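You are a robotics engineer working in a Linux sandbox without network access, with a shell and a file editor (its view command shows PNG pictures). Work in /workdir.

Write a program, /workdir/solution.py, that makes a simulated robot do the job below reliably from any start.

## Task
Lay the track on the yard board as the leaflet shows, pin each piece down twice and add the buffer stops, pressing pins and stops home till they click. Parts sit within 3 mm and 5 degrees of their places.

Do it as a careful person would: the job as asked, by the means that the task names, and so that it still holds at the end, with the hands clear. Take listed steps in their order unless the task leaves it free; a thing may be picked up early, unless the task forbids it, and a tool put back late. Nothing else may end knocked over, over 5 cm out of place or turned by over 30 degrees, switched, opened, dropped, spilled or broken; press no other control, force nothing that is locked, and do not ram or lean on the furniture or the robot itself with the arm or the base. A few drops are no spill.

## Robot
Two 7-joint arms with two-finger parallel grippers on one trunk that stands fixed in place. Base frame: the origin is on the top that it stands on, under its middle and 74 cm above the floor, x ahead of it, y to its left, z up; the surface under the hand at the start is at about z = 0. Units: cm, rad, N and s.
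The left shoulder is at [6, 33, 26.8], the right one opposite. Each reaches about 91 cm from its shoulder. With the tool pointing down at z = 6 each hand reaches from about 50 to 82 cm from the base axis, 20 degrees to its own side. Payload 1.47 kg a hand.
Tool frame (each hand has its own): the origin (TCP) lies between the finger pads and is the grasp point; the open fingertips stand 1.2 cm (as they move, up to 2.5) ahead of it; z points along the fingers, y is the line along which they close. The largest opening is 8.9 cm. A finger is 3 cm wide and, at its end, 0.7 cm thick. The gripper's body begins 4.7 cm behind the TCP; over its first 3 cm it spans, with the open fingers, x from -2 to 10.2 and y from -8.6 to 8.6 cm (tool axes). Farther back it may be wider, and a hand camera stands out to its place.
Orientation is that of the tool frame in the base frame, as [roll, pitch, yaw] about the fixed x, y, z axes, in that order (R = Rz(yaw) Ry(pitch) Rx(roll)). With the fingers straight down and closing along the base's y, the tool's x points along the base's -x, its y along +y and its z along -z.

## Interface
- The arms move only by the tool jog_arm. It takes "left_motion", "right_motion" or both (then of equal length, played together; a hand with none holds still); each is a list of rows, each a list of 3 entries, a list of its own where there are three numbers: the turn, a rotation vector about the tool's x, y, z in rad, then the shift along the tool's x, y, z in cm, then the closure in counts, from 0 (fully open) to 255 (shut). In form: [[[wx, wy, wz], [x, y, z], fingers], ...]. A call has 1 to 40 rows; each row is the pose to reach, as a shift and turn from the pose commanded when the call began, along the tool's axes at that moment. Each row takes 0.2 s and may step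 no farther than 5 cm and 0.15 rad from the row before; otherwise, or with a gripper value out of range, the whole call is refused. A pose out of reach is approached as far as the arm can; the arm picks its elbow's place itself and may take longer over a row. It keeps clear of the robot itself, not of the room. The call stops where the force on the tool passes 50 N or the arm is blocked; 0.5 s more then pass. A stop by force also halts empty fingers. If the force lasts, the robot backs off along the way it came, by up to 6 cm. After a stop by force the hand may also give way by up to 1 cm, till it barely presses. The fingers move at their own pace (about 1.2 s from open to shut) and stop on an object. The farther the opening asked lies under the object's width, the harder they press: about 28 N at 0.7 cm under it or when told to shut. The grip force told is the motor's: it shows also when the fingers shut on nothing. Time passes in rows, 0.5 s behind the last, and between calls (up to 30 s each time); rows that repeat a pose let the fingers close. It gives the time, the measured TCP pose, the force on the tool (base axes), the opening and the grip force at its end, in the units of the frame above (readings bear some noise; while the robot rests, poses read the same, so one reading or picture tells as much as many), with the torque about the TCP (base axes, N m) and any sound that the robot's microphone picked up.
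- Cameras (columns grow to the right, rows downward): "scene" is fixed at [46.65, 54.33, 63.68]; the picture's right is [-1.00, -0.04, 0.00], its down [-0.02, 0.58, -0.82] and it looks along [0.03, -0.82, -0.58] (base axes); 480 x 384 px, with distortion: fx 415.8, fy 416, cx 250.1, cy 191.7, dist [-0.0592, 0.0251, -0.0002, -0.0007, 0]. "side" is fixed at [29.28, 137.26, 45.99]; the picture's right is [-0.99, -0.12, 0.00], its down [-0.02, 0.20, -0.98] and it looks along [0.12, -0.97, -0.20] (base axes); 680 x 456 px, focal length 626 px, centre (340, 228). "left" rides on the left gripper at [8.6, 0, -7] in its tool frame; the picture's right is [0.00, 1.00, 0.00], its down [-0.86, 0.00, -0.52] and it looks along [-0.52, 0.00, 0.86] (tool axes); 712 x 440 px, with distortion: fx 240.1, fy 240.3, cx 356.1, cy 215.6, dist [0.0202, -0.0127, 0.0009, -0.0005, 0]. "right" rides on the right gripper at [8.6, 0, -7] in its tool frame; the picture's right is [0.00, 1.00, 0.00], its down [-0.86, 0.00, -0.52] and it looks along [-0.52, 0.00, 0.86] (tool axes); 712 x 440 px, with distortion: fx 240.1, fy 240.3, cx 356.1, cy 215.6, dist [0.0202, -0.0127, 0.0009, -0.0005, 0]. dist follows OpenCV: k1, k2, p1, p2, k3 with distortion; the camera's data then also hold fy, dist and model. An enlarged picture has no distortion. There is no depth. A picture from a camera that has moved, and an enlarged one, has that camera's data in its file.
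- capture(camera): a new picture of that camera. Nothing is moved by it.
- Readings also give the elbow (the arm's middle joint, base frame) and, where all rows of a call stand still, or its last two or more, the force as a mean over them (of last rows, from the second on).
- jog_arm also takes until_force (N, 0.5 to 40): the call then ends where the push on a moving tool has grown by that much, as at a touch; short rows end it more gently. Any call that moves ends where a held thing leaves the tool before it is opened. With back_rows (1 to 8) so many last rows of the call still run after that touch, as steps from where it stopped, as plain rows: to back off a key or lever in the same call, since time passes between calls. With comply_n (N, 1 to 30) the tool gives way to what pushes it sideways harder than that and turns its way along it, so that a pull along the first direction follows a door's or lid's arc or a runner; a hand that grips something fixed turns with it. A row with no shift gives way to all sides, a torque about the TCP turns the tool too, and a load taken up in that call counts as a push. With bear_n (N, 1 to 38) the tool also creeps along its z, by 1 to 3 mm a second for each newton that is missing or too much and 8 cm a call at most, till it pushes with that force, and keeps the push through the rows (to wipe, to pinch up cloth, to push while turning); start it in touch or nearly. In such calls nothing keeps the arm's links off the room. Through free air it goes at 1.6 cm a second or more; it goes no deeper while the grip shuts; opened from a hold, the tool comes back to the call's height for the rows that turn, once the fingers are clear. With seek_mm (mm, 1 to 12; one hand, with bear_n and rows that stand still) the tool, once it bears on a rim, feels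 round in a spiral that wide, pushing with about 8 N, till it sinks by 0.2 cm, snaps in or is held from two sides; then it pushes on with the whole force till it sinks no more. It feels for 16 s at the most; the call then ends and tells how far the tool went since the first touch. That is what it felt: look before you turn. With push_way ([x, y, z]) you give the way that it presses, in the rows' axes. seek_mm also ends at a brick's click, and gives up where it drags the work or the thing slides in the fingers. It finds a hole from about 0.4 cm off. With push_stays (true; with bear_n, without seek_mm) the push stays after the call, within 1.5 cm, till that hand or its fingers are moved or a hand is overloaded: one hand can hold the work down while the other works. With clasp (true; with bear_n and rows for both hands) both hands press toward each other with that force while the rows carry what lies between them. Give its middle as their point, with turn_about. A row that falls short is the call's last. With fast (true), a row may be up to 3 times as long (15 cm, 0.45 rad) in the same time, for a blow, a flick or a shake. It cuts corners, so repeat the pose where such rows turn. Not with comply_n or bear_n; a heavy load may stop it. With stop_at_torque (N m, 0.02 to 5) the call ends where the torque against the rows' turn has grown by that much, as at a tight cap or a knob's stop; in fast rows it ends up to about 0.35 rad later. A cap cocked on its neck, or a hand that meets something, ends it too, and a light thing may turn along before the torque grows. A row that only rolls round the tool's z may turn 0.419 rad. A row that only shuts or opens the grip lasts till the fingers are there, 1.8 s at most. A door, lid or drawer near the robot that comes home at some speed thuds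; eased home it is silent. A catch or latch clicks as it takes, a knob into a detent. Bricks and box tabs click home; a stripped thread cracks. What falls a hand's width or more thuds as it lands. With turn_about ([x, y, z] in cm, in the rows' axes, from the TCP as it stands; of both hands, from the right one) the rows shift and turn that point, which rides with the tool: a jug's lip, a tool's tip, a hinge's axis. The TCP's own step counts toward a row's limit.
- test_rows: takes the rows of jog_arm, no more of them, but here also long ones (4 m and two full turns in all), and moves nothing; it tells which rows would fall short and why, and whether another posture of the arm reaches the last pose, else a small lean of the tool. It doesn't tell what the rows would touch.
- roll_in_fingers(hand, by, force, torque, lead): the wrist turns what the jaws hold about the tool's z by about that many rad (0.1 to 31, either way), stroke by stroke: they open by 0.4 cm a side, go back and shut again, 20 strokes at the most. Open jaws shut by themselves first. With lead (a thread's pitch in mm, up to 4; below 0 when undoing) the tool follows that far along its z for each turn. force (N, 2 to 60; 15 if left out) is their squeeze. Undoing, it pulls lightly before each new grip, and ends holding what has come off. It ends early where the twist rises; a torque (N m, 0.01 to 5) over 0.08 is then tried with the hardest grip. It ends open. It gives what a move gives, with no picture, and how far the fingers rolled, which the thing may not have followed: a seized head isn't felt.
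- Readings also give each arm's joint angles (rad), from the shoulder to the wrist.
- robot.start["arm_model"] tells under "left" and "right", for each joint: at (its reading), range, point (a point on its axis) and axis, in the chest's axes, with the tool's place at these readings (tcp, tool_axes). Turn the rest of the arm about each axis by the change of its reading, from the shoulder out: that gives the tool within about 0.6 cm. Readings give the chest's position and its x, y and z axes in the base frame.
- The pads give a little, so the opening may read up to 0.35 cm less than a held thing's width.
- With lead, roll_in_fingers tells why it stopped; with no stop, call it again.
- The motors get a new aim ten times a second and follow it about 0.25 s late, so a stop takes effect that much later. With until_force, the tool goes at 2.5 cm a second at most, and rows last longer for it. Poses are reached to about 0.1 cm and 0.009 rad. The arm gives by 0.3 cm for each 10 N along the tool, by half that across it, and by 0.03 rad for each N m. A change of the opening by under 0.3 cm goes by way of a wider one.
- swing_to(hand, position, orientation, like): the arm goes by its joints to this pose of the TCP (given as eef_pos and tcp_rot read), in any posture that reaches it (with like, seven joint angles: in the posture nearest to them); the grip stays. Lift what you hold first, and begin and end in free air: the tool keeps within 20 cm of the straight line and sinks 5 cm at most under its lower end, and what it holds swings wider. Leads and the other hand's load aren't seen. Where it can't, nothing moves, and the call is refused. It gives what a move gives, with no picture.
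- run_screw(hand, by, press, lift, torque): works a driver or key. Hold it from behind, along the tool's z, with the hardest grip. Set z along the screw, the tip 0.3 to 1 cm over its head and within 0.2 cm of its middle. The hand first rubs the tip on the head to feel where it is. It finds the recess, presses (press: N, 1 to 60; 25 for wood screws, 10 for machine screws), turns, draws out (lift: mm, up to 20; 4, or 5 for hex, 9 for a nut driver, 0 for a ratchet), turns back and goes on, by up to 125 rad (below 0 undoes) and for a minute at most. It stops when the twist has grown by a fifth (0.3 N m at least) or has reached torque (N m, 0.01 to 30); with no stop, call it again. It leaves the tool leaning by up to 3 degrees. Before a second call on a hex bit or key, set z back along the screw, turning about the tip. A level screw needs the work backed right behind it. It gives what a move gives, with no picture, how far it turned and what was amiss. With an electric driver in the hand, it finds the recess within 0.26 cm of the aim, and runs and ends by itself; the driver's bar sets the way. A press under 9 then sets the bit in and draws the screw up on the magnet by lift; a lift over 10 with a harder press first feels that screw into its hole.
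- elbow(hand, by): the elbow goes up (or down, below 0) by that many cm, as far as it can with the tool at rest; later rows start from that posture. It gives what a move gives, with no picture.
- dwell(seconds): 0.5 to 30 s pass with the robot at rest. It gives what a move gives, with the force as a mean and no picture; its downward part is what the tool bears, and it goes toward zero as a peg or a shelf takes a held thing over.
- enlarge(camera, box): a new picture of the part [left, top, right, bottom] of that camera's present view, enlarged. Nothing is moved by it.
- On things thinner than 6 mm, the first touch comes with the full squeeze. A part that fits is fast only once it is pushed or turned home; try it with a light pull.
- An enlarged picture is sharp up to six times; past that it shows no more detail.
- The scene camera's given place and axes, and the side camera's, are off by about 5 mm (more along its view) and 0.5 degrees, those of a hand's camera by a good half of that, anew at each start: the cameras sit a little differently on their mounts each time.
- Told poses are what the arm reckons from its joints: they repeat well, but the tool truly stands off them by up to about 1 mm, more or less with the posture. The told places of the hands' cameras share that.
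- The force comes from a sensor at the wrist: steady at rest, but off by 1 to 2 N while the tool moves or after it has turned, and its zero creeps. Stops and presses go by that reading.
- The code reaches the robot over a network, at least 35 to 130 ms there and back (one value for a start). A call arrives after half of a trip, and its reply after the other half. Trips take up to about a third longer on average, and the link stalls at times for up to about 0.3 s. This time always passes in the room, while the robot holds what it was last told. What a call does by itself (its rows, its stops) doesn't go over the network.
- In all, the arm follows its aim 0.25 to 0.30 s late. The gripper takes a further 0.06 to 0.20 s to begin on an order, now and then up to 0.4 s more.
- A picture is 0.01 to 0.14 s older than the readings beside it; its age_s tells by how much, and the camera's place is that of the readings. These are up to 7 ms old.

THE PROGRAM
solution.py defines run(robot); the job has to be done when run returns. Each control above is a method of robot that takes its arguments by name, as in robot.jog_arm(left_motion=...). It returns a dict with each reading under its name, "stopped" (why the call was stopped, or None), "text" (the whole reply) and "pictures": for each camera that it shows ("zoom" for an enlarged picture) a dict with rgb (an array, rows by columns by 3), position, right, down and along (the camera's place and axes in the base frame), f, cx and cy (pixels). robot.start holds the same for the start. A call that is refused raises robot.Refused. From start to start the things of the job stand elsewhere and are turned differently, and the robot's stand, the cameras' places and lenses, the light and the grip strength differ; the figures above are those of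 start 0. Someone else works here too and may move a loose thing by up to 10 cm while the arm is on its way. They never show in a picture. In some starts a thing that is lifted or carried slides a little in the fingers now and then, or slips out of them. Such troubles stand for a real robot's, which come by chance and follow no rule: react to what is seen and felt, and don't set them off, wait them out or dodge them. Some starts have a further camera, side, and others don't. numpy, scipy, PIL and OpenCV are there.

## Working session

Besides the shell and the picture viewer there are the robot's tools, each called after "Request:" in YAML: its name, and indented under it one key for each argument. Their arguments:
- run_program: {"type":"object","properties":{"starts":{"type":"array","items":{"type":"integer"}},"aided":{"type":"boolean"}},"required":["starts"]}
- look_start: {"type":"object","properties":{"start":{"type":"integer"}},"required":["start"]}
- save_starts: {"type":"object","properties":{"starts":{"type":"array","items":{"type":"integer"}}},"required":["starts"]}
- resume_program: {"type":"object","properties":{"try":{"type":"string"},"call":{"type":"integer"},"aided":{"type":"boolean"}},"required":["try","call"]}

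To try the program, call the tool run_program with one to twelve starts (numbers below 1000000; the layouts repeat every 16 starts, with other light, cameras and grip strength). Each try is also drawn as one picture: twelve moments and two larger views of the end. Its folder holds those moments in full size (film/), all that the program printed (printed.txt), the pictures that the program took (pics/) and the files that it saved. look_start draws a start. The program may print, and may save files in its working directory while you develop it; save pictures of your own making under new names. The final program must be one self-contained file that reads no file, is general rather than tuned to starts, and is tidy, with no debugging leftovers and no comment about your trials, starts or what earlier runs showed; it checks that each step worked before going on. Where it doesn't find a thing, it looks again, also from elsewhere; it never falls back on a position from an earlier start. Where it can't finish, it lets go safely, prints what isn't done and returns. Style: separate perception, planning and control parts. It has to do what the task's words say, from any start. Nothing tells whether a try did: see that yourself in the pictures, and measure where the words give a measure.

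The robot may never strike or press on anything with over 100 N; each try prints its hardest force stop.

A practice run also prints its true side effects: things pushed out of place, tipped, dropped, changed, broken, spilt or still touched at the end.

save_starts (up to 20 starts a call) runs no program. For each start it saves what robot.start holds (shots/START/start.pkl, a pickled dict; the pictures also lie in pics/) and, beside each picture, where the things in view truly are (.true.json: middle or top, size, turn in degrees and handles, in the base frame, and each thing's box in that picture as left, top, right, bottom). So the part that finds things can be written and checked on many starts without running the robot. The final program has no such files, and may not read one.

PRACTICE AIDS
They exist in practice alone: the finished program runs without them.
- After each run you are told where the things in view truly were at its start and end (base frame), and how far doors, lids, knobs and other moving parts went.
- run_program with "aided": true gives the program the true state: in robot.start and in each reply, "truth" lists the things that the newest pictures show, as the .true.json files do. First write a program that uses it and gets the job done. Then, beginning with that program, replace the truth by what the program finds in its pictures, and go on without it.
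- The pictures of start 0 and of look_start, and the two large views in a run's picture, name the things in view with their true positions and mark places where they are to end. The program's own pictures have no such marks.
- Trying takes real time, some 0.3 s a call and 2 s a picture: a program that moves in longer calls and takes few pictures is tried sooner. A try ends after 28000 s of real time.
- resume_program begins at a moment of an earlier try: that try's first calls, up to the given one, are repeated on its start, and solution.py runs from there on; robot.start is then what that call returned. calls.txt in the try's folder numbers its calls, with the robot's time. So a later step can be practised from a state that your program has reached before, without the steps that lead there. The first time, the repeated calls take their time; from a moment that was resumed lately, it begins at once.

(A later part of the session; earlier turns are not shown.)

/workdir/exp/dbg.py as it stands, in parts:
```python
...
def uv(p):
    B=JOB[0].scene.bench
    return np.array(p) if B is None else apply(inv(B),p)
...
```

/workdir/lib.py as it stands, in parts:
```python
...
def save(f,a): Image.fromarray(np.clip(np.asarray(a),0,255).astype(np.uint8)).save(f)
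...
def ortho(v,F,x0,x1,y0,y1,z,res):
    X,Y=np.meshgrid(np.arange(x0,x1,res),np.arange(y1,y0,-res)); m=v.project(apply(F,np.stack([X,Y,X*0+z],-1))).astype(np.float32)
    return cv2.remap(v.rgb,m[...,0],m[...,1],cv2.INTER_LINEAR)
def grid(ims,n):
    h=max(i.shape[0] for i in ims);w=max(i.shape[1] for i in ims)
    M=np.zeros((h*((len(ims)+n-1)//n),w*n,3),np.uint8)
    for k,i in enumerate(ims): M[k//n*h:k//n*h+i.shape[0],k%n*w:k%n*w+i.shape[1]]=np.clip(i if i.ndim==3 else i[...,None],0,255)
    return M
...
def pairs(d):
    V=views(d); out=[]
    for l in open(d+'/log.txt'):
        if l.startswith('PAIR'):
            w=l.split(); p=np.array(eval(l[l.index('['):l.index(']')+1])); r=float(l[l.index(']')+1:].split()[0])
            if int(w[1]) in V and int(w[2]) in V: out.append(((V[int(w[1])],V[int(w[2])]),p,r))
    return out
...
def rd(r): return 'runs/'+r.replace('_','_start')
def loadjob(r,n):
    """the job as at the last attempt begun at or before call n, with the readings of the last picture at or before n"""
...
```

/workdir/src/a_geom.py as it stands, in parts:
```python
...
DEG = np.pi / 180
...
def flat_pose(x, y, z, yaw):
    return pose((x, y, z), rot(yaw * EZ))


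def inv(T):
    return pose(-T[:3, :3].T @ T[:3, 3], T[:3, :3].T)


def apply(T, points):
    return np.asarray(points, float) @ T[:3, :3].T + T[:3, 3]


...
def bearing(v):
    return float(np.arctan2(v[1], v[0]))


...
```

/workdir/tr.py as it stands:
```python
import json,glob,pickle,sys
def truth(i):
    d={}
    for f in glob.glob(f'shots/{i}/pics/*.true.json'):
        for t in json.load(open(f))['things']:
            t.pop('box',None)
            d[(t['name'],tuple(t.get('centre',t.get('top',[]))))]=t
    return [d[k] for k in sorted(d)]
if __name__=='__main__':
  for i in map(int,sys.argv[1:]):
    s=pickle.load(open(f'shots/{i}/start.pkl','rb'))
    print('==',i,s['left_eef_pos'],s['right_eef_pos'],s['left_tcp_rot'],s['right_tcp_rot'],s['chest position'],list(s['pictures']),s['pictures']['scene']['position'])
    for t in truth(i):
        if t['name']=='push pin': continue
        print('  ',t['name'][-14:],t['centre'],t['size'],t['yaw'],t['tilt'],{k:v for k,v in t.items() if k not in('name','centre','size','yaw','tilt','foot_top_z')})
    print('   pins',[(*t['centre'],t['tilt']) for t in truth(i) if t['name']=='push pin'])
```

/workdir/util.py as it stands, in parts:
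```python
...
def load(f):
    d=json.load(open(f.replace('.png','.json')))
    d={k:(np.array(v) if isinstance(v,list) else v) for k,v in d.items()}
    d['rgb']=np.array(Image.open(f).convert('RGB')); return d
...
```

```bash
cd /workdir && cat src/d1_plan.py; N=30 W=110 ./tb 025
```

```text
def hand_spheres(opening):
    """Coarse spheres (x, y, z, radius) round a hand and its camera, in the tool frame."""
    half = opening / 2
    spheres = [(8.8, 0, -7.3, 2.4), (6.8, 0, -11, 1.2), (4.5, 0, -15, 1.2), (-5.4, 0, -10.5, 2.6),
               (-5.4, 0, -13, 2.6), (0, 0, -17, 4.6), (0, 0, -21, 4.6)]
    for side in (-1, 1):
        spheres += [(0, side * (half + 0.4), 0.5, 2.0), (0, side * (half + 1), -2.0, 2.0),
                    (0, side * (3.5 + 0.7 * half), -5.5, 2.2), (0, side * 2.4, -8, 3.8), (0, side * 2.2, -12.5, 4.2)]
    return np.array(spheres)


def arm_spheres(model, postures, opening):
    """Centres and radii of spheres round the upper arm, forearm, wrist and hand."""
    tools, points, axes = model.forward(postures)
    shoulder, upper, elbow, wrist = (points[:, j] for j in (1, 2, 3, 4))
    along = axes[:, 4] * np.sign(np.sum(axes[:, 4] * (wrist - elbow), axis=1, keepdims=True))
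    forward = tools[:, :3, 2]
    hub = points[:, 6] + forward * np.sum((wrist - points[:, 6]) * forward, axis=1, keepdims=True)
    links = [(0.55 * shoulder + 0.45 * upper, 6.5), (0.25 * shoulder + 0.75 * upper, 6.5), (upper, 5.5),
             (elbow, 9.0), (wrist - 26 * along, 6.0), (wrist - 19 * along, 5.0), (wrist - 13 * along, 5.0),
             (wrist - 7 * along, 6.0), (wrist, 7.5), (hub, 5.0)]
    hand = hand_spheres(opening)
    centres = hand[:, :3] @ tools[:, :3, :3].transpose(0, 2, 1) + tools[:, None, :3, 3]
    return (np.concatenate([np.stack([centre for centre, _ in links], axis=1), centres], axis=1),
            np.concatenate([[radius for _, radius in links], hand[:, 3]]))


LINK_SPHERES = 10
CARRY_HEIGHT = 6.2
ROBOT_STAND = [Box(pose(), (-5, -5, 0), (5, 5, 9)), Box(pose(), (-11, -3.5, 8.5), (8.2, 3.5, 12)),
               Box(pose((0, 0, 11), rot(-20 * DEG * EY)), (-2.5, -2.5, 0), (2.5, 2.5, 80))]


def room_behind(bench):
    """The leaflet and the wall; bench is the board's frame with y pointing toward the leaflet."""
    leaflet = bench @ pose((0, 10.5, 0), rot(-30 * DEG * EX))
    return [Box(leaflet, (-42, 0, 0), (42, 1, 31)), Box(bench, (-200, 50.5, 0), (200, 90, 200))]


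class Planner:
    """Chooses postures for one arm, and ways between them that keep clear of the room and the other arm."""

    def __init__(self, model):
        self.model = model
        self.room = list(ROBOT_STAND)
        self.columns = [model.shoulder, model.shoulder * (1, -1, 1)]

    def clearance(self, postures, opening, other=None):
        """The least gap to the room, the robot itself and the other arm's spheres, for each posture."""
        centres, radii = arm_spheres(self.model, postures, opening)
        gaps = distance_to(self.room, centres) - radii
        gaps[:, :LINK_SPHERES] = np.minimum(gaps, centres[..., 2] - radii - 6)[:, :LINK_SPHERES] - 1
        for column, first in zip(self.columns, (9, 0)):
            offset = centres - column
            offset[..., 2] = np.maximum(offset[..., 2], 0)
            girth = np.interp(centres[..., 2], (12, 20), (6.5, 9.5))
            gaps[:, first:] = np.minimum(gaps, norm(offset) - girth - radii)[:, first:]
        least = gaps.min(axis=1)
        own = norm(centres[:, :7, None] - centres[:, None, LINK_SPHERES:]) - radii[:7, None] - radii[LINK_SPHERES:]
        least = np.minimum(least, own.min(axis=(1, 2)) + 1)
        if other is not None:
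            apart = norm(centres[:, :, None] - other[0]) - radii[:, None] - other[1]
            least = np.minimum(least, apart.min(axis=(1, 2)))
        return least

    def options(self, chains, current, opening):
        """Ways to run through chains of tool poses: (strain, chain's number, first posture), the best first."""
        if not chains:
            return []
        seeds = [np.vstack([self.model.seeds(chain[0]), current]) for chain in chains]
        number = np.repeat(np.arange(len(chains)), len(seeds[0]))
        chains = np.array(chains)
        flanges = chains[..., :3, 3] - 24 * chains[..., :3, 2]
        near = (norm(flanges - self.model.shoulder).max(axis=1) < 80)[number]
        q, first, number, cost = np.vstack(seeds)[near], None, number[near], np.zeros(near.sum())
        for step in range(chains.shape[1]):
            if not len(q):
                return []
            q, good = self.model.solve(chains[number, step], q)
            first = q if first is None else first
            margin, gap, dexterity = self.model.margin(q), self.clearance(q, opening), self.model.dexterity(q)
            good &= (margin > 0.03) & (np.abs(q[:, 6]) < self.model.high[6] - 0.12)
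            good &= (np.abs(q - first).max(axis=1) < 2.2) & (gap > 0.3) & (dexterity > 0.07)
            strain = (8 * np.maximum(0, 0.4 - margin) + 0.5 * np.maximum(0, 3 - gap)
                      + 30 * np.maximum(0, 0.2 - dexterity) + 0.8 * np.abs(q[:, 2]) + 0.3 * np.abs(q[:, 4]))
            q, first, number, cost = q[good], first[good], number[good], np.maximum(cost, strain)[good]
        cost = cost + 0.2 * np.abs(first - current).max(axis=1)
        return [(cost[k], number[k], first[k]) for k in np.argsort(cost)]

    def route(self, start, goal, opening, other, load=None):
        """Postures to swing through, or None. The hand and its load (points in the tool frame) pass over the kit."""
        outline = hand_spheres(opening)
        if load is not None:
            outline = np.vstack([outline, np.column_stack([load, np.zeros(len(load))])])

        def gaps(postures):
            rows = self.model.forward(postures)[0][:, 2]
            lowest = (rows[:, :3] @ outline[:, :3].T + rows[:, 3:] - outline[:, 3]).min(axis=1)
            return np.minimum(self.clearance(postures, opening, other), lowest - (CARRY_HEIGHT - 1.7))

        def is_clear(stops):
            legs = [np.linspace(a, b, 3 + int(np.abs(a - b).max() / 0.07)) for a, b in zip(stops, stops[1:])]
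            path = np.vstack(legs)
            places = self.model.forward(path)[0][:, :3, 3]
            wanted = np.min([gap - 0.3 + 0.1 * norm(places - end) for gap, end in zip(gaps(ends), places[[0, -1]])], 0)
            return all(map(self.can_swing, legs)) and np.all(gaps(path) >= np.minimum(wanted, 1.0))

        ends = np.array([start, goal])
        for vias in self.detours(start, goal, straight=load is not None):
            if is_clear([start, *vias, goal]):
                return [*vias, goal]
        return None

    def detours(self, start, goal, straight):
        """Lists of postures to pass on the way, from the plainest to the most roundabout."""
        def between(shares):
            seeds = start + np.outer(shares, goal - start)
            return seeds, self.model.forward(seeds)[0]

        first, last = between([0, 1])[1]
        if straight and pose_gap(first, last)[0] > 15:
            shares = np.linspace(0, 1, 2 + int(pose_gap(first, last)[0] / 15))[1:-1]
            seeds, targets = between(shares)
            for lift in (0, 2):
                targets[:, :3, 3] = first[:3, 3] + np.outer(shares, last[:3, 3] - first[:3, 3]) + lift * EZ
                vias, good = self.model.solve(targets, seeds)
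                if good.all():
                    yield vias
        yield []
        roomy = self.model.shoulder * (1, 0.7, 0) + (38, 0, 0)
        for lift, draw in ((0, 0), (3, 0), (6, 0), (3, 0.4), (10, 0), (8, 0.4), (18, 0), (16, 0.5), (10, 1), (22, 1)):
            for shares in ([0.5], [0.0], [1.0], [0.25, 0.75], [0.0, 1.0], [0.0, 0.5, 1.0]):
                seeds, targets = between(shares)
                targets[:, :2, 3] += draw * (roomy - targets[:, :3, 3])[:, :2]
                targets[:, 2, 3] += lift
                vias, good = self.model.solve(targets, seeds)
                if good.all():
                    yield vias

    def can_swing(self, leg):
        """Whether the tool keeps near enough to the straight line for a swing to be accepted."""
        places = self.model.forward(leg)[0][:, :3, 3]
        line = np.linspace(places[0], places[-1], len(places))
        return norm(places - line).max() < 16 and places[:, 2].min() > line[:, 2].min() - 3.5


def stereo_poses(point, distance, mount, yaw, lean):
    """Two tool poses side by side, from which the camera has the point above its fingers in the picture."""
    rig = pose(point, rot(lean) @ rot(yaw * EZ))
    axes = pointing_down(0, 14 * DEG)
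    return [rig @ pose(distance * unit([0, side, 1]) - axes @ mount[:3, 3], axes) for side in (-0.27, 0.27)]


def sight_gap(point, eye, boxes):
    """How near the line of sight passes to any of the boxes."""
    lengths = np.geomspace(1.2, norm(eye - point), 24)
    return distance_to(boxes, point + np.outer(lengths, unit(eye - point))).min()


def stereo_choices(point, distance, mount, across, room, nearby, lean):
    """Pairs of poses that show the point past the room and nearby things, and a cost for each.

    across: the bearing along which the two should stand apart if they can, or None.
    """
    pairs, costs = [], []
    for way in compass(8 if lean else 1):
        for yaw in compass(8 if lean else 16):
            pair = stereo_poses(point, distance, mount, (across or 0) + np.pi / 2 + yaw, lean * heading(way))
            eyes = [apply(tool, mount[:3, 3]) for tool in pair]
            if min(sight_gap(point, eye, room) for eye in eyes) > 2:
                hidden = max(0, 1.3 - min(sight_gap(point, eye, nearby) for eye in eyes))
                pairs.append(pair)
                costs.append(8 * hidden + 5 * lean + (0 if across is None else 5 * abs(np.sin(yaw))))
    return pairs, costs


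== 025_start32: move_aside  pin(32.14,-9.09,0.60|101,0);move_aside  pin(42.19,-12.53,0.60|-172,0);move_aside  pin(2.49,-12.50,1.81|138,0); 442 pick the right hand missed the pin;move_aside  pin(9.93,-26.92,0.60|-100,0);move_aside  pin(12.04,-9.64,1.12|0,90);move_aside  pin(2.66,-12.45,1.20|138,0);move_aside  pin(23.41,-21.25,1.57|-46,0);move_aside  pin(45.89,-8.71,0.60|-14,0);move_aside  pin(45.80,-8.69,0.60|-15,0);move_aside  pin(45.82,-8.70,0.60|-15,0);move_aside  pin(45.79,-8.69,0.60|-15,0);move_aside  pin(45.93,-8.64,0.60|-15,0);move_aside  pin(45.83,-8.68,0.60|-16,0);move_aside  pin(45.77,-8.66,0.60|-15,0);move_aside  pin(45.83,-8.68,0.60|-15,0);move_aside  pin(45.78,-8.75,0.60|-15,0);move_aside  pin(45.84,-8.68,0.60|-15,0);move_aside  pin(45.77,-8.71,0.60|-15,0);
== 025_start33:  82 pick the right hand lost its load; 83 observe the right arm's swing ended early: stopped (right hand): the held thing left the tool; the comma; 200 set_piece the right hand lost its load;clear_round  straight(-6.52,-11.22,0.85|-0,0) 3.50; 212 clear_round no hand can get at the straight;clear_round  straight(-6.56,-11.20,0.85|-0,0) 3.50; 220 clear_round no hand can get at the straight;clear_round  straight(-6.57,-11.23,0.85|-0,0) 3.50; 228 clear_round no hand can get at the straight;clear_round  straight(-6.56,-11.22,0.85|-0,0) 3.50; 236 clear_round no hand can get at the straight;clear_round  straight(-6.55,-11.21,0.85|0,0) 3.50; 244 clear_round no hand can get at the straight;clear_round  straight(-6.56,-11.22,0.85|-0,0) 3.50; 252 clear_round no hand can get at the straight;clear_round  straight(-6.56,-11.23,0.85|-0,0) 3.50; 260 clear_round no hand can get at the straight;clear_round  straight(-6.55,-11.21,0.85|-0,0) 3.50; 268 clear_round no hand can get at the straight;clear_round  straight(-6.54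,-11.22,0.85|-0,0) 3.50; 276 clear_round no hand can get at the straight;clear_round  straight(-6.59,-11.18,0.85|0,0) 3.50; 284 clear_round no hand can get at the straight;clear_round  straight(-6.56,-11.20,0.85|-0,0) 3.50; 292 clear_round no hand can get at the straight;
== 025_start35:  279 hand_over the left hand lost its load; 361 pick the pin has been moved; 403 inspect the pin is not where it was;move_aside  pin(28.76,-20.03,1.20|143,0);move_aside  pin(39.28,-22.00,1.20|73,0);move_aside  pin(14.84,-9.59,0.60|46,0);clear_round  pin(14.84,-9.59,0.60|46,0) 3.50; 546 clear_round no hand can get at the pin;move_aside  pin(35.09,-18.73,1.20|-2,0); 555 pick the pin has been moved;move_aside  pin(14.85,-9.60,0.60|46,0);clear_round  pin(14.85,-9.60,0.60|46,0) 3.50; 560 clear_round no hand can get at the pin;move_aside  pin(35.12,-18.69,1.20|-2,0); 568 pick the pin has been moved;move_aside  pin(14.85,-9.58,0.60|46,0);clear_round  pin(14.85,-9.58,0.60|46,0) 3.50; 573 clear_round no hand can get at the pin;move_aside  pin(35.08,-18.74,1.20|-2,0); 581 pick the pin has been moved;move_aside  pin(14.84,-9.59,0.60|46,0);clear_round  pin(14.84,-9.59,0.60|46,0) 3.50; 586 clear_round no hand can get at the pin;move_aside  pin(35.09,-18.72,1.20|-2,0); 594 pick the pin has been moved;move_aside  pin(14.86,-9.58,0.60|46,0);clear_round  pin(14.86,-9.58,0.60|46,0) 3.50; 599 clear_round no hand can get at the pin;move_aside  pin(35.10,-18.67,1.20|-3,0); 608 pick the pin has been moved;
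== 025_start37: pull_from_cork  Way(8.1 pin(27.12,-12.60,3.19|0,-90) right [('top', 2.6, 0)]); 376 pull_from_cork the left arm finds no clear way;pull_from_cork  Way(8.1 pin(27.15,-12.60,3.40|0,-90) right [('top', 2.6, 0)]); 382 pull_from_cork the left arm finds no clear way;pull_from_cork  Way(8.1 pin(27.13,-12.60,3.30|0,-90) right [('top', 2.6, 0)]); 388 pull_from_cork the left arm finds no clear way;pull_from_cork  Way(8.1 pin(27.15,-12.60,3.29|0,-90) right [('top', 2.6, 0)]); 394 pull_from_cork the left arm finds no clear way;pull_from_cork  Way(8.1 pin(27.14,-12.61,3.30|0,-90) right [('top', 2.6, 0)]); 400 pull_from_cork the left arm finds no clear way;pull_from_cork  Way(8.1 pin(27.15,-12.60,3.29|0,-90) right [('top', 2.6, 0)]); 406 pull_from_cork the left arm finds no clear way;pull_from_cork  Way(8.1 pin(27.15,-12.60,3.31|0,-90) right [('top', 2.6, 0)]); 412 pull_from_cork the left arm finds no clear way;pull_from_cork  Way(8.1 pin(27.15,-12.61,3.28|0,-90) right [('top', 2.6, 0)]); 418 pull_from_cork the left arm finds no clear way;pull_from_cork  Way(8.1 pin(27.15,-12.60,3.25|0,-90) right [('top', 2.6, 0)]); 424 pull_from_cork the left arm finds no clear way;pull_from_cork  Way(8.1 pin(27.15,-12.60,3.25|0,-90) right [('top', 2.6, 0)]); 430 pull_from_cork the left arm finds no clear way;pull_from_cork  Way(8.1 pin(27.15,-12.59,3.23|0,-90) right [('top', 2.6, 0)]); 436 pull_from_cork the left arm finds no clear way;pull_from_cork  Way(8.1 pin(27.14,-12.62,3.25|0,-90) right [('top', 2.6, 0)]); 442 pull_from_cork the left arm finds no clear way;
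== 025_start40:  299 pick the pin has been moved; 309 inspect the pin is not where it was;move_aside  pin(26.53,-27.26,0.60|32,0);move_aside  pin(26.57,-18.78,1.20|24,0);clear_round  pin(26.57,-18.78,1.20|24,0) 3.50; 469 clear_round no hand can get at the pin;move_aside  pin(0.14,-18.57,0.60|-92,0);move_aside  pin(44.30,2.33,0.60|129,0);clear_round  pin(44.30,2.33,0.60|129,0) 3.50; 530 clear_round no hand can get at the pin;move_aside  pin(26.60,-18.79,1.20|24,0);clear_round  pin(26.60,-18.79,1.20|24,0) 3.50; 534 clear_round no hand can get at the pin;move_aside  pin(44.31,2.34,0.60|129,0);clear_round  pin(44.31,2.34,0.60|129,0) 3.50; 539 clear_round no hand can get at the pin;move_aside  pin(26.57,-18.75,1.20|24,0);clear_round  pin(26.57,-18.75,1.20|24,0) 3.50; 543 clear_round no hand can get at the pin;move_aside  pin(44.29,2.34,0.60|129,0);clear_round  pin(44.29,2.34,0.60|129,0) 3.50; 548 clear_round no hand can get at the pin;move_aside  pin(26.62,-18.78,1.20|24,0);clear_round  pin(26.62,-18.78,1.20|24,0) 3.50; 552 clear_round no hand can get at the pin;move_aside  pin(44.30,2.33,0.60|129,0);clear_round  pin(44.30,2.33,0.60|129,0) 3.50; 557 clear_round no hand can get at the pin;move_aside  pin(26.59,-18.78,1.20|24,0);clear_round  pin(26.59,-18.78,1.20|24,0) 3.50;
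== 025_start47: move_aside  pin(37.32,-27.54,0.60|10,0); 463 pick the pin has been moved; 507 inspect the pin is not where it was; 519 hand_over swing_to was refused: it found no way there; nothing moved;move_aside  pin(3.36,-12.26,0.60|158,0); 569 pick the fingers do not get down round the pin;move_aside  pin(3.33,-12.25,0.60|158,0);
```

```bash
cd /workdir && ./lg 025_35 546 556; ./lg 025_40 455 531 | grep -v '^# .*pic' | cut -c1-200 | tail -50; ./show 025_35 548 555
```

```text
# 546 pic l
PAIR 544 546 x [39.95, -13.68, 0.94] 5 cpu0.3 pin(14.84,-9.59,0.60|46,0) doubts tray 
> move_aside  pin(14.84,-9.59,0.60|46,0)
> clear_round  pin(14.84,-9.59,0.60|46,0) 3.50
!! 546 clear_round no hand can get at the pin
> recover 
STEP 13 call 546
> attempt  pin(48.30,-0.28,3.80|0,-90)
> find  
> inspect  pin(35.08,-18.68,1.20|-2,0) left
> observe  [ 35.08 -18.68   1.2 ] 5.00 left None pin(35.08,-18.68,1.20|-2,0)
# 547 swi l t827 [ 40.34 -28.21   9.11] F [ 0.7 -0.1  0.4] w 1.88   
# 548 pic l
# 549 jog l t829 [ 29.83 -28.13   9.06] F [0.4 0.3 0.2] w 1.88   
# 550 pic l
PAIR 548 550 x [32.14, 6.99, 1.2] 5 cpu0.1 pin(35.09,-18.73,1.20|-2,0) doubts tray 
> move_aside  pin(35.09,-18.73,1.20|-2,0)
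> pick  Way(4.5 pin(35.09,-18.73,1.20|-2,0) left [('ends', 3.1, 3.6)])
# 551 swi l t831 [ 35.12 -19.93   8.62] F [ 0.3 -0.2  0. ] w 1.88   
# 552 jog l t833 [ 35.09 -19.91   4.66] F [-0.2  0.  -0.1] w 3.08 uf  
# 553 jog l t834 [ 35.08 -19.91   4.69] F [ 0.   0.  -0.3] w 3.08   
# 554 jog l t835 [ 35.03 -19.99   4.71] F [ 0.1  0.1 -0.4] w 3.08   
# 555 pic l
!! 555 pick the pin has been moved
> recover 
# 556 jog l t836 [ 35.01 -19.96   8.72] F [ 0.1  0.  -0.1] w 3.08   
STEP 13 call 556
> attempt  pin(48.30,-0.28,3.80|0,-90)
> find  
> inspect  pin(14.84,-9.59,0.60|46,0) left
> observe  [14.84 -9.59  0.6 ] 5.00 left None pin(14.84,-9.59,0.60|46,0)
# 495 jog l t737 [40.02 -7.08  4.04] F [-0.2 -0.2 -0.1] w 1.47 uf  
# 496 jog l t737 [40.01 -7.07  4.07] F [ 0.   0.  -0.1] w 1.47   
# 498 jog l t740 [40.01 -7.07  2.55] F [0.1 0.3 0. ] w 1.47 uf  
# 499 jog l t741 [40.01 -7.07  2.54] F [ 0.1  0.3 -0.1] w 0.12   
# 500 jog l t742 [40.06 -7.08  8.79] F [ 0.  -0.1  0. ] w 0.12   
> hand_over 
# 501 swi l t744 [ 28.18 -10.7    8.58] F [ 0.3  0.5 -0.7] w 0.12   
# 502 swi l t746 [ 16.29 -14.3    8.32] F [ 0.8  0.5 -1.3] w 0.12   
# 503 swi r t749 [  3.61 -10.87  12.26] F [ 1.  -0.4  0.5] w 2.92   
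# 505 jog r t750 [12.87 -1.63 12.27] F [ 1.2 -0.5  0.2] w 2.81   
= find_held_pin  pin(13.99,-11.99,8.59|-45,-41) -> pin(13.99,-12.04,8.62|-45,-41)
# 507 jog r t752 [11.81 -9.78 11.33] F [ 1.1 -0.5  0.5] w 2.81   
# 508 jog r t753 [11.68 -9.77 11.47] F [ 1.  -0.6  0.2] w 2.81   
# 509 jog r t754 [11.79 -9.82 11.43] F [ 1.  -0.3  0.4] w 2.81   
# 510 jog r t756 [ 12.95 -11.02   9.92] F [-0.2 -0.2 -0.1] w 2.81 uf  
# 511 jog r t757 [ 12.95 -11.02   9.92] F [-0.3 -0.1  0.2] w 1.15   
# 512 jog l t758 [ 16.32 -14.3    8.29] F [ 1.   0.4 -1.2] w 1.89   
# 513 jog r t760 [10.27 -8.33 13.2 ] F [ 0.1 -0.3  0. ] w 1.15   
# 514 swi l t762 [ 50.91 -42.4   20.01] F [2.4 0.3 0.9] w 1.89   
> insert_pin  right pin(4.73,3.41,3.80|0,-90)
# 515 swi r t764 [10.82 -2.65 10.56] F [-1.1  0.5 -0.7] w 1.15   
= pin_slide   -> -0.02
# 518 jog r t766 [4.71 3.69 7.72] F [-1.1  0.5 -1. ] w 1.15   
# 519 jog r t767 [4.81 3.6  7.64] F [-0.9  0.4 -0.9] w 1.15   
# 520 jog r t768 [4.75 3.68 7.61] F [-0.8  0.5 -0.9] w 1.15   
# 521 jog r t770 [4.72 3.6  6.73] F [-0.9 -0.2  2.6] w 1.15 uf  
> push_in  right  0.20
# 522 jog r t770 [4.73 3.55 6.73] F [-0.4 -0.6  0.1] w 1.15   
# 523 jog r t772 [4.78 3.62 6.3 ] F [ 0.4  0.3 -1.9] w 1.15 uf stopped in row 4 (right hand): the force on the tool changed by as much as was asked; the commanded pose now lies on the row's line, as f
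# 524 jog r t774 [4.87 3.73 5.75] F [ 3.8  0.6 -3.9] w 1.15 uf stopped in row 8 (right hand): the force on the tool changed by as much as was asked; the commanded pose now lies on the row's line, as f
# 525 jog r t776 [4.86 3.71 5.75] F [0.  0.1 0. ] w 2.32   
# 526 jog r t777 [4.99 3.86 8.78] F [ 0.  -0.3 -0.2] w 2.32   
STEP 13 call 526
> attempt  pin(48.34,-0.10,3.80|0,-90)
> find  
> inspect  pin(44.24,2.31,0.60|129,0) left
> observe  [44.24  2.31  0.6 ] 5.00 left None pin(44.24,2.31,0.60|129,0)
# 527 swi l t780 [43.18 -6.31 10.38] F [-4.8 -0.3 -2.9] w 1.89   
# 529 jog l t782 [35.75  1.11 10.39] F [-4.9 -0.6 -2.9] w 1.89   
PAIR 528 530 x [10.98, -1.27, 0.6] 5 cpu0.1 pin(44.30,2.33,0.60|129,0) doubts tray 
> move_aside  pin(44.30,2.33,0.60|129,0)
> clear_round  pin(44.30,2.33,0.60|129,0) 3.50
!! 530 clear_round no hand can get at the pin
> recover 
STEP 13 call 530
> attempt  pin(48.34,-0.10,3.80|0,-90)
> find  
> inspect  pin(26.57,-18.78,1.20|24,0) left
> observe  [ 26.57 -18.78   1.2 ] 5.00 left None pin(26.57,-18.78,1.20|24,0)
# 531 swi l t784 [ 31.88 -28.58   8.12] F [-1.3 -0.7 -1.4] w 1.89   
```

View /workdir/v/a.png

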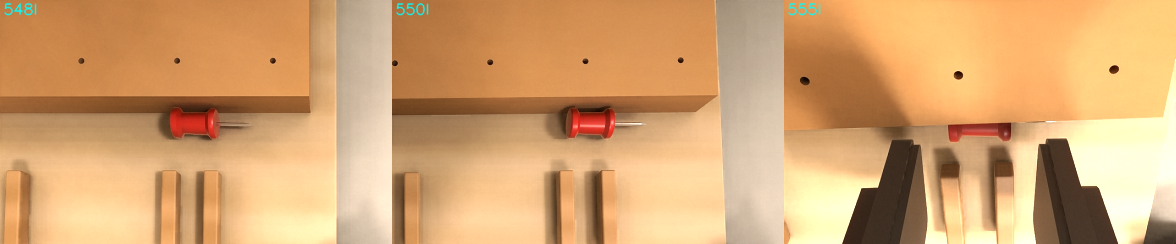

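```bash
cd /workdir && python3 - <<E
from lib import *
ims=[]
for r in ('025_40','025_47'):
    J=loadjob(r,60); P=[p for p in pairs(rd(r)) if p[2]==20][:4]
    im=None
    for (vs,c,rad) in P:
        u=J.uv(c)[0]
        o=ortho(vs[0],J.scene.bench,-50,62,-33,12,0.8,0.08)
        if im is None: im=o
        else:
            k=int((u-13+50)/0.08); im[:,k:]=o[:,k:]
    ims.append(im)
save('v/a.png',grid(ims,1))
E
```

```text
(no output)
```

View /workdir/v/a.png

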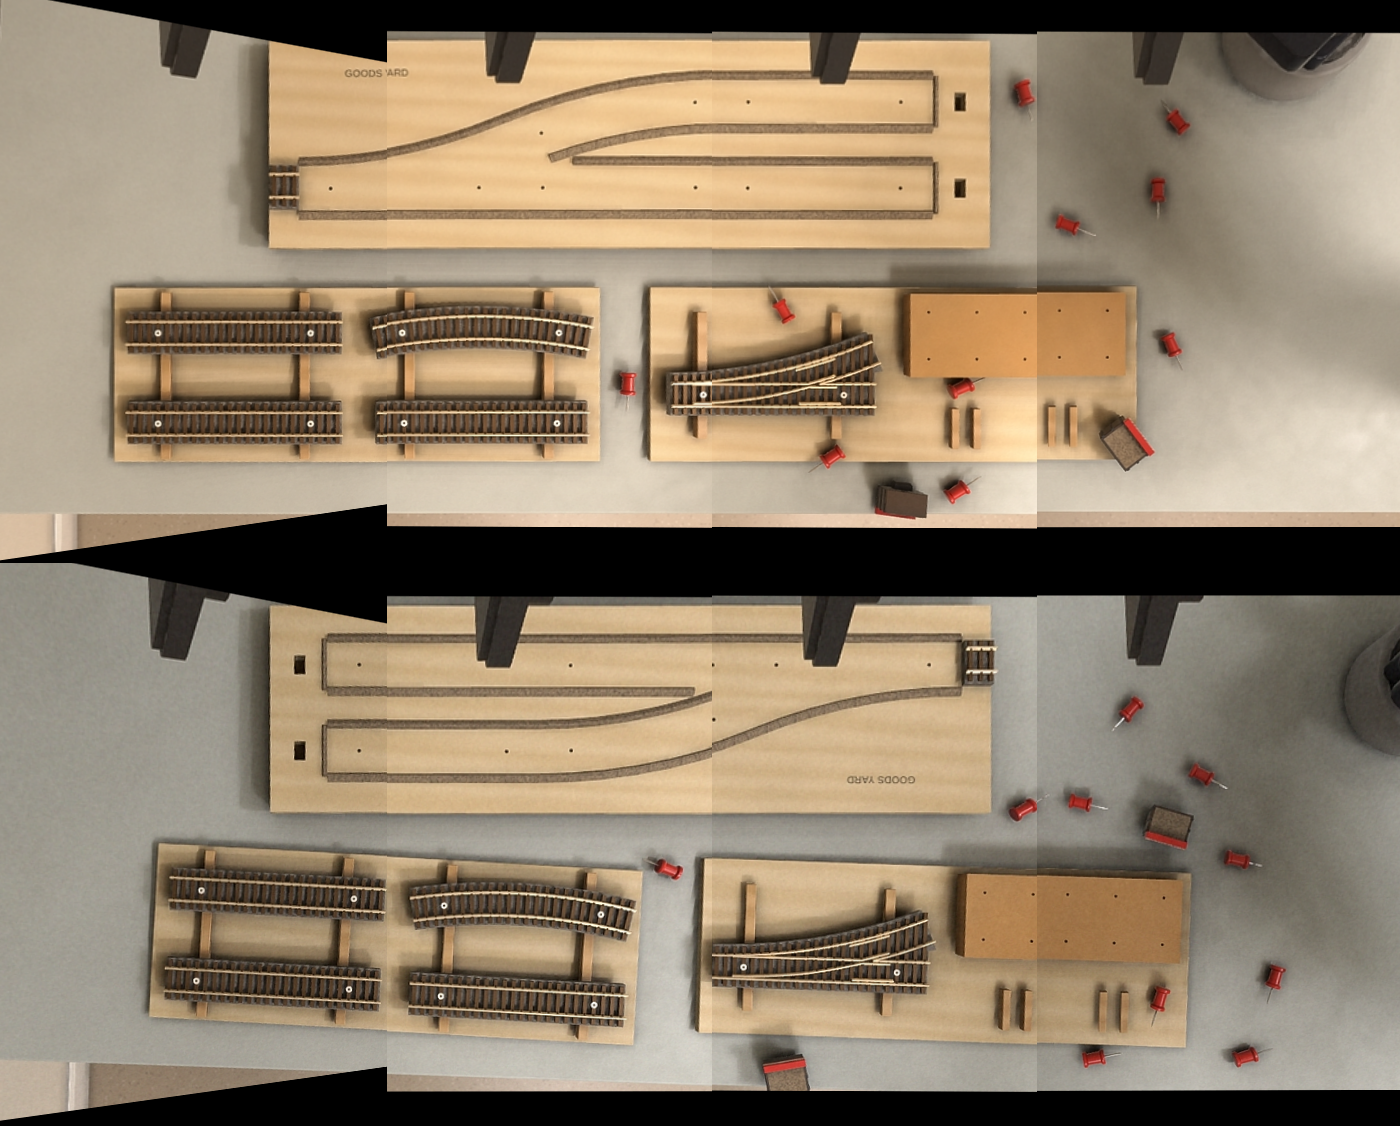

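```bash
cd /workdir && python3 - <<E
from lib import *
import tr
print(collections.Counter(t['name'] for t in tr.truth(8)))
for i in range(16):
    T=[t for t in tr.truth(i) if 'tray' in t['name']]
    F=[flat_pose(*t['centre'][:2],0,t['yaw']*DEG) for t in T]
    if len(F)==2:
        D=inv(F[0])@F[1]; print(i,[t['name'] for t in T],D[:2,3],round(bearing(D[:3,0])/DEG,1),T[0].get('size'),T[1].get('size'))
    else: print(i,T)
E
```

```text
Counter({'push pin': 10, 'ballasted straight track': 3, 'ballasted curved track': 1, 'ballasted track point': 1, 'yard board': 1})
0 []
1 []
2 []
3 []
4 []
5 []
6 []
7 []
8 []
9 []
10 []
11 []
12 []
13 []
14 []
15 []
```

```bash
cd /workdir && ls runs | awk -F_ '{a[$1]=a[$1]" "substr($2,6)} END{for(k in a)print k":"a[k]}' | sort | tail -14; python3 - <<E
from lib import *
import tr
seen=set()
for d in sorted(glob.glob('runs/02*_*'))[::-1]:
    L=int(d.split('start')[1])%16
    ss=sorted(glob.glob(d+'/s0*.pkl'))
    if L in seen or not ss: continue
    st=pickle.load(open(ss[0],'rb')); T=st['scene']['tray']
    if T is None: continue
    seen.add(L)
    print(L,[ (t['name'].split()[1][:4],apply(inv(T),t['centre'])[:2].round(1).tolist()) for t in tr.truth(L) if 'track' in t['name']])
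E
```

```text
012: 12
013: 12
014: 12
015: 12
016: 12
017: 12
018: 1
019: 12
021: 16 17 19 20 21 22 24 25 26 29 30 31
022: 32 34
023: 32
024: 32
025: 32 33 35 37 40 47
026: 33
15 [('curv', [-43.9, -0.8]), ('stra', [-44.0, -7.7]), ('stra', [-63.3, -0.4]), ('stra', [-63.5, -7.4]), ('trac', [-19.6, -3.0])]
8 [('curv', [-43.0, 0.1]), ('stra', [-43.0, -6.9]), ('stra', [-62.4, 0.1]), ('stra', [-62.4, -6.9]), ('trac', [-19.6, -3.0])]
5 [('curv', [-42.6, -1.7]), ('stra', [-43.0, -8.7]), ('stra', [-62.0, -0.7]), ('stra', [-62.3, -7.7]), ('trac', [-19.6, -3.1])]
3 [('curv', [-44.1, -0.1]), ('stra', [-43.6, -7.1]), ('stra', [-63.4, -1.6]), ('stra', [-62.9, -8.6]), ('trac', [-19.6, -3.2])]
1 [('curv', [-42.1, -2.0]), ('stra', [-42.5, -9.0]), ('stra', [-61.5, -1.2]), ('stra', [-61.8, -8.2]), ('trac', [-19.5, -3.1])]
0 [('curv', [-42.5, 1.1]), ('stra', [-42.6, -5.9]), ('stra', [-61.9, 1.3]), ('stra', [-62.0, -5.7]), ('trac', [-19.5, -3.1])]
2 [('curv', [-43.4, 0.8]), ('stra', [-43.2, -6.2]), ('stra', [-62.9, 0.3]), ('stra', [-62.7, -6.7]), ('trac', [-19.5, -3.2])]
```

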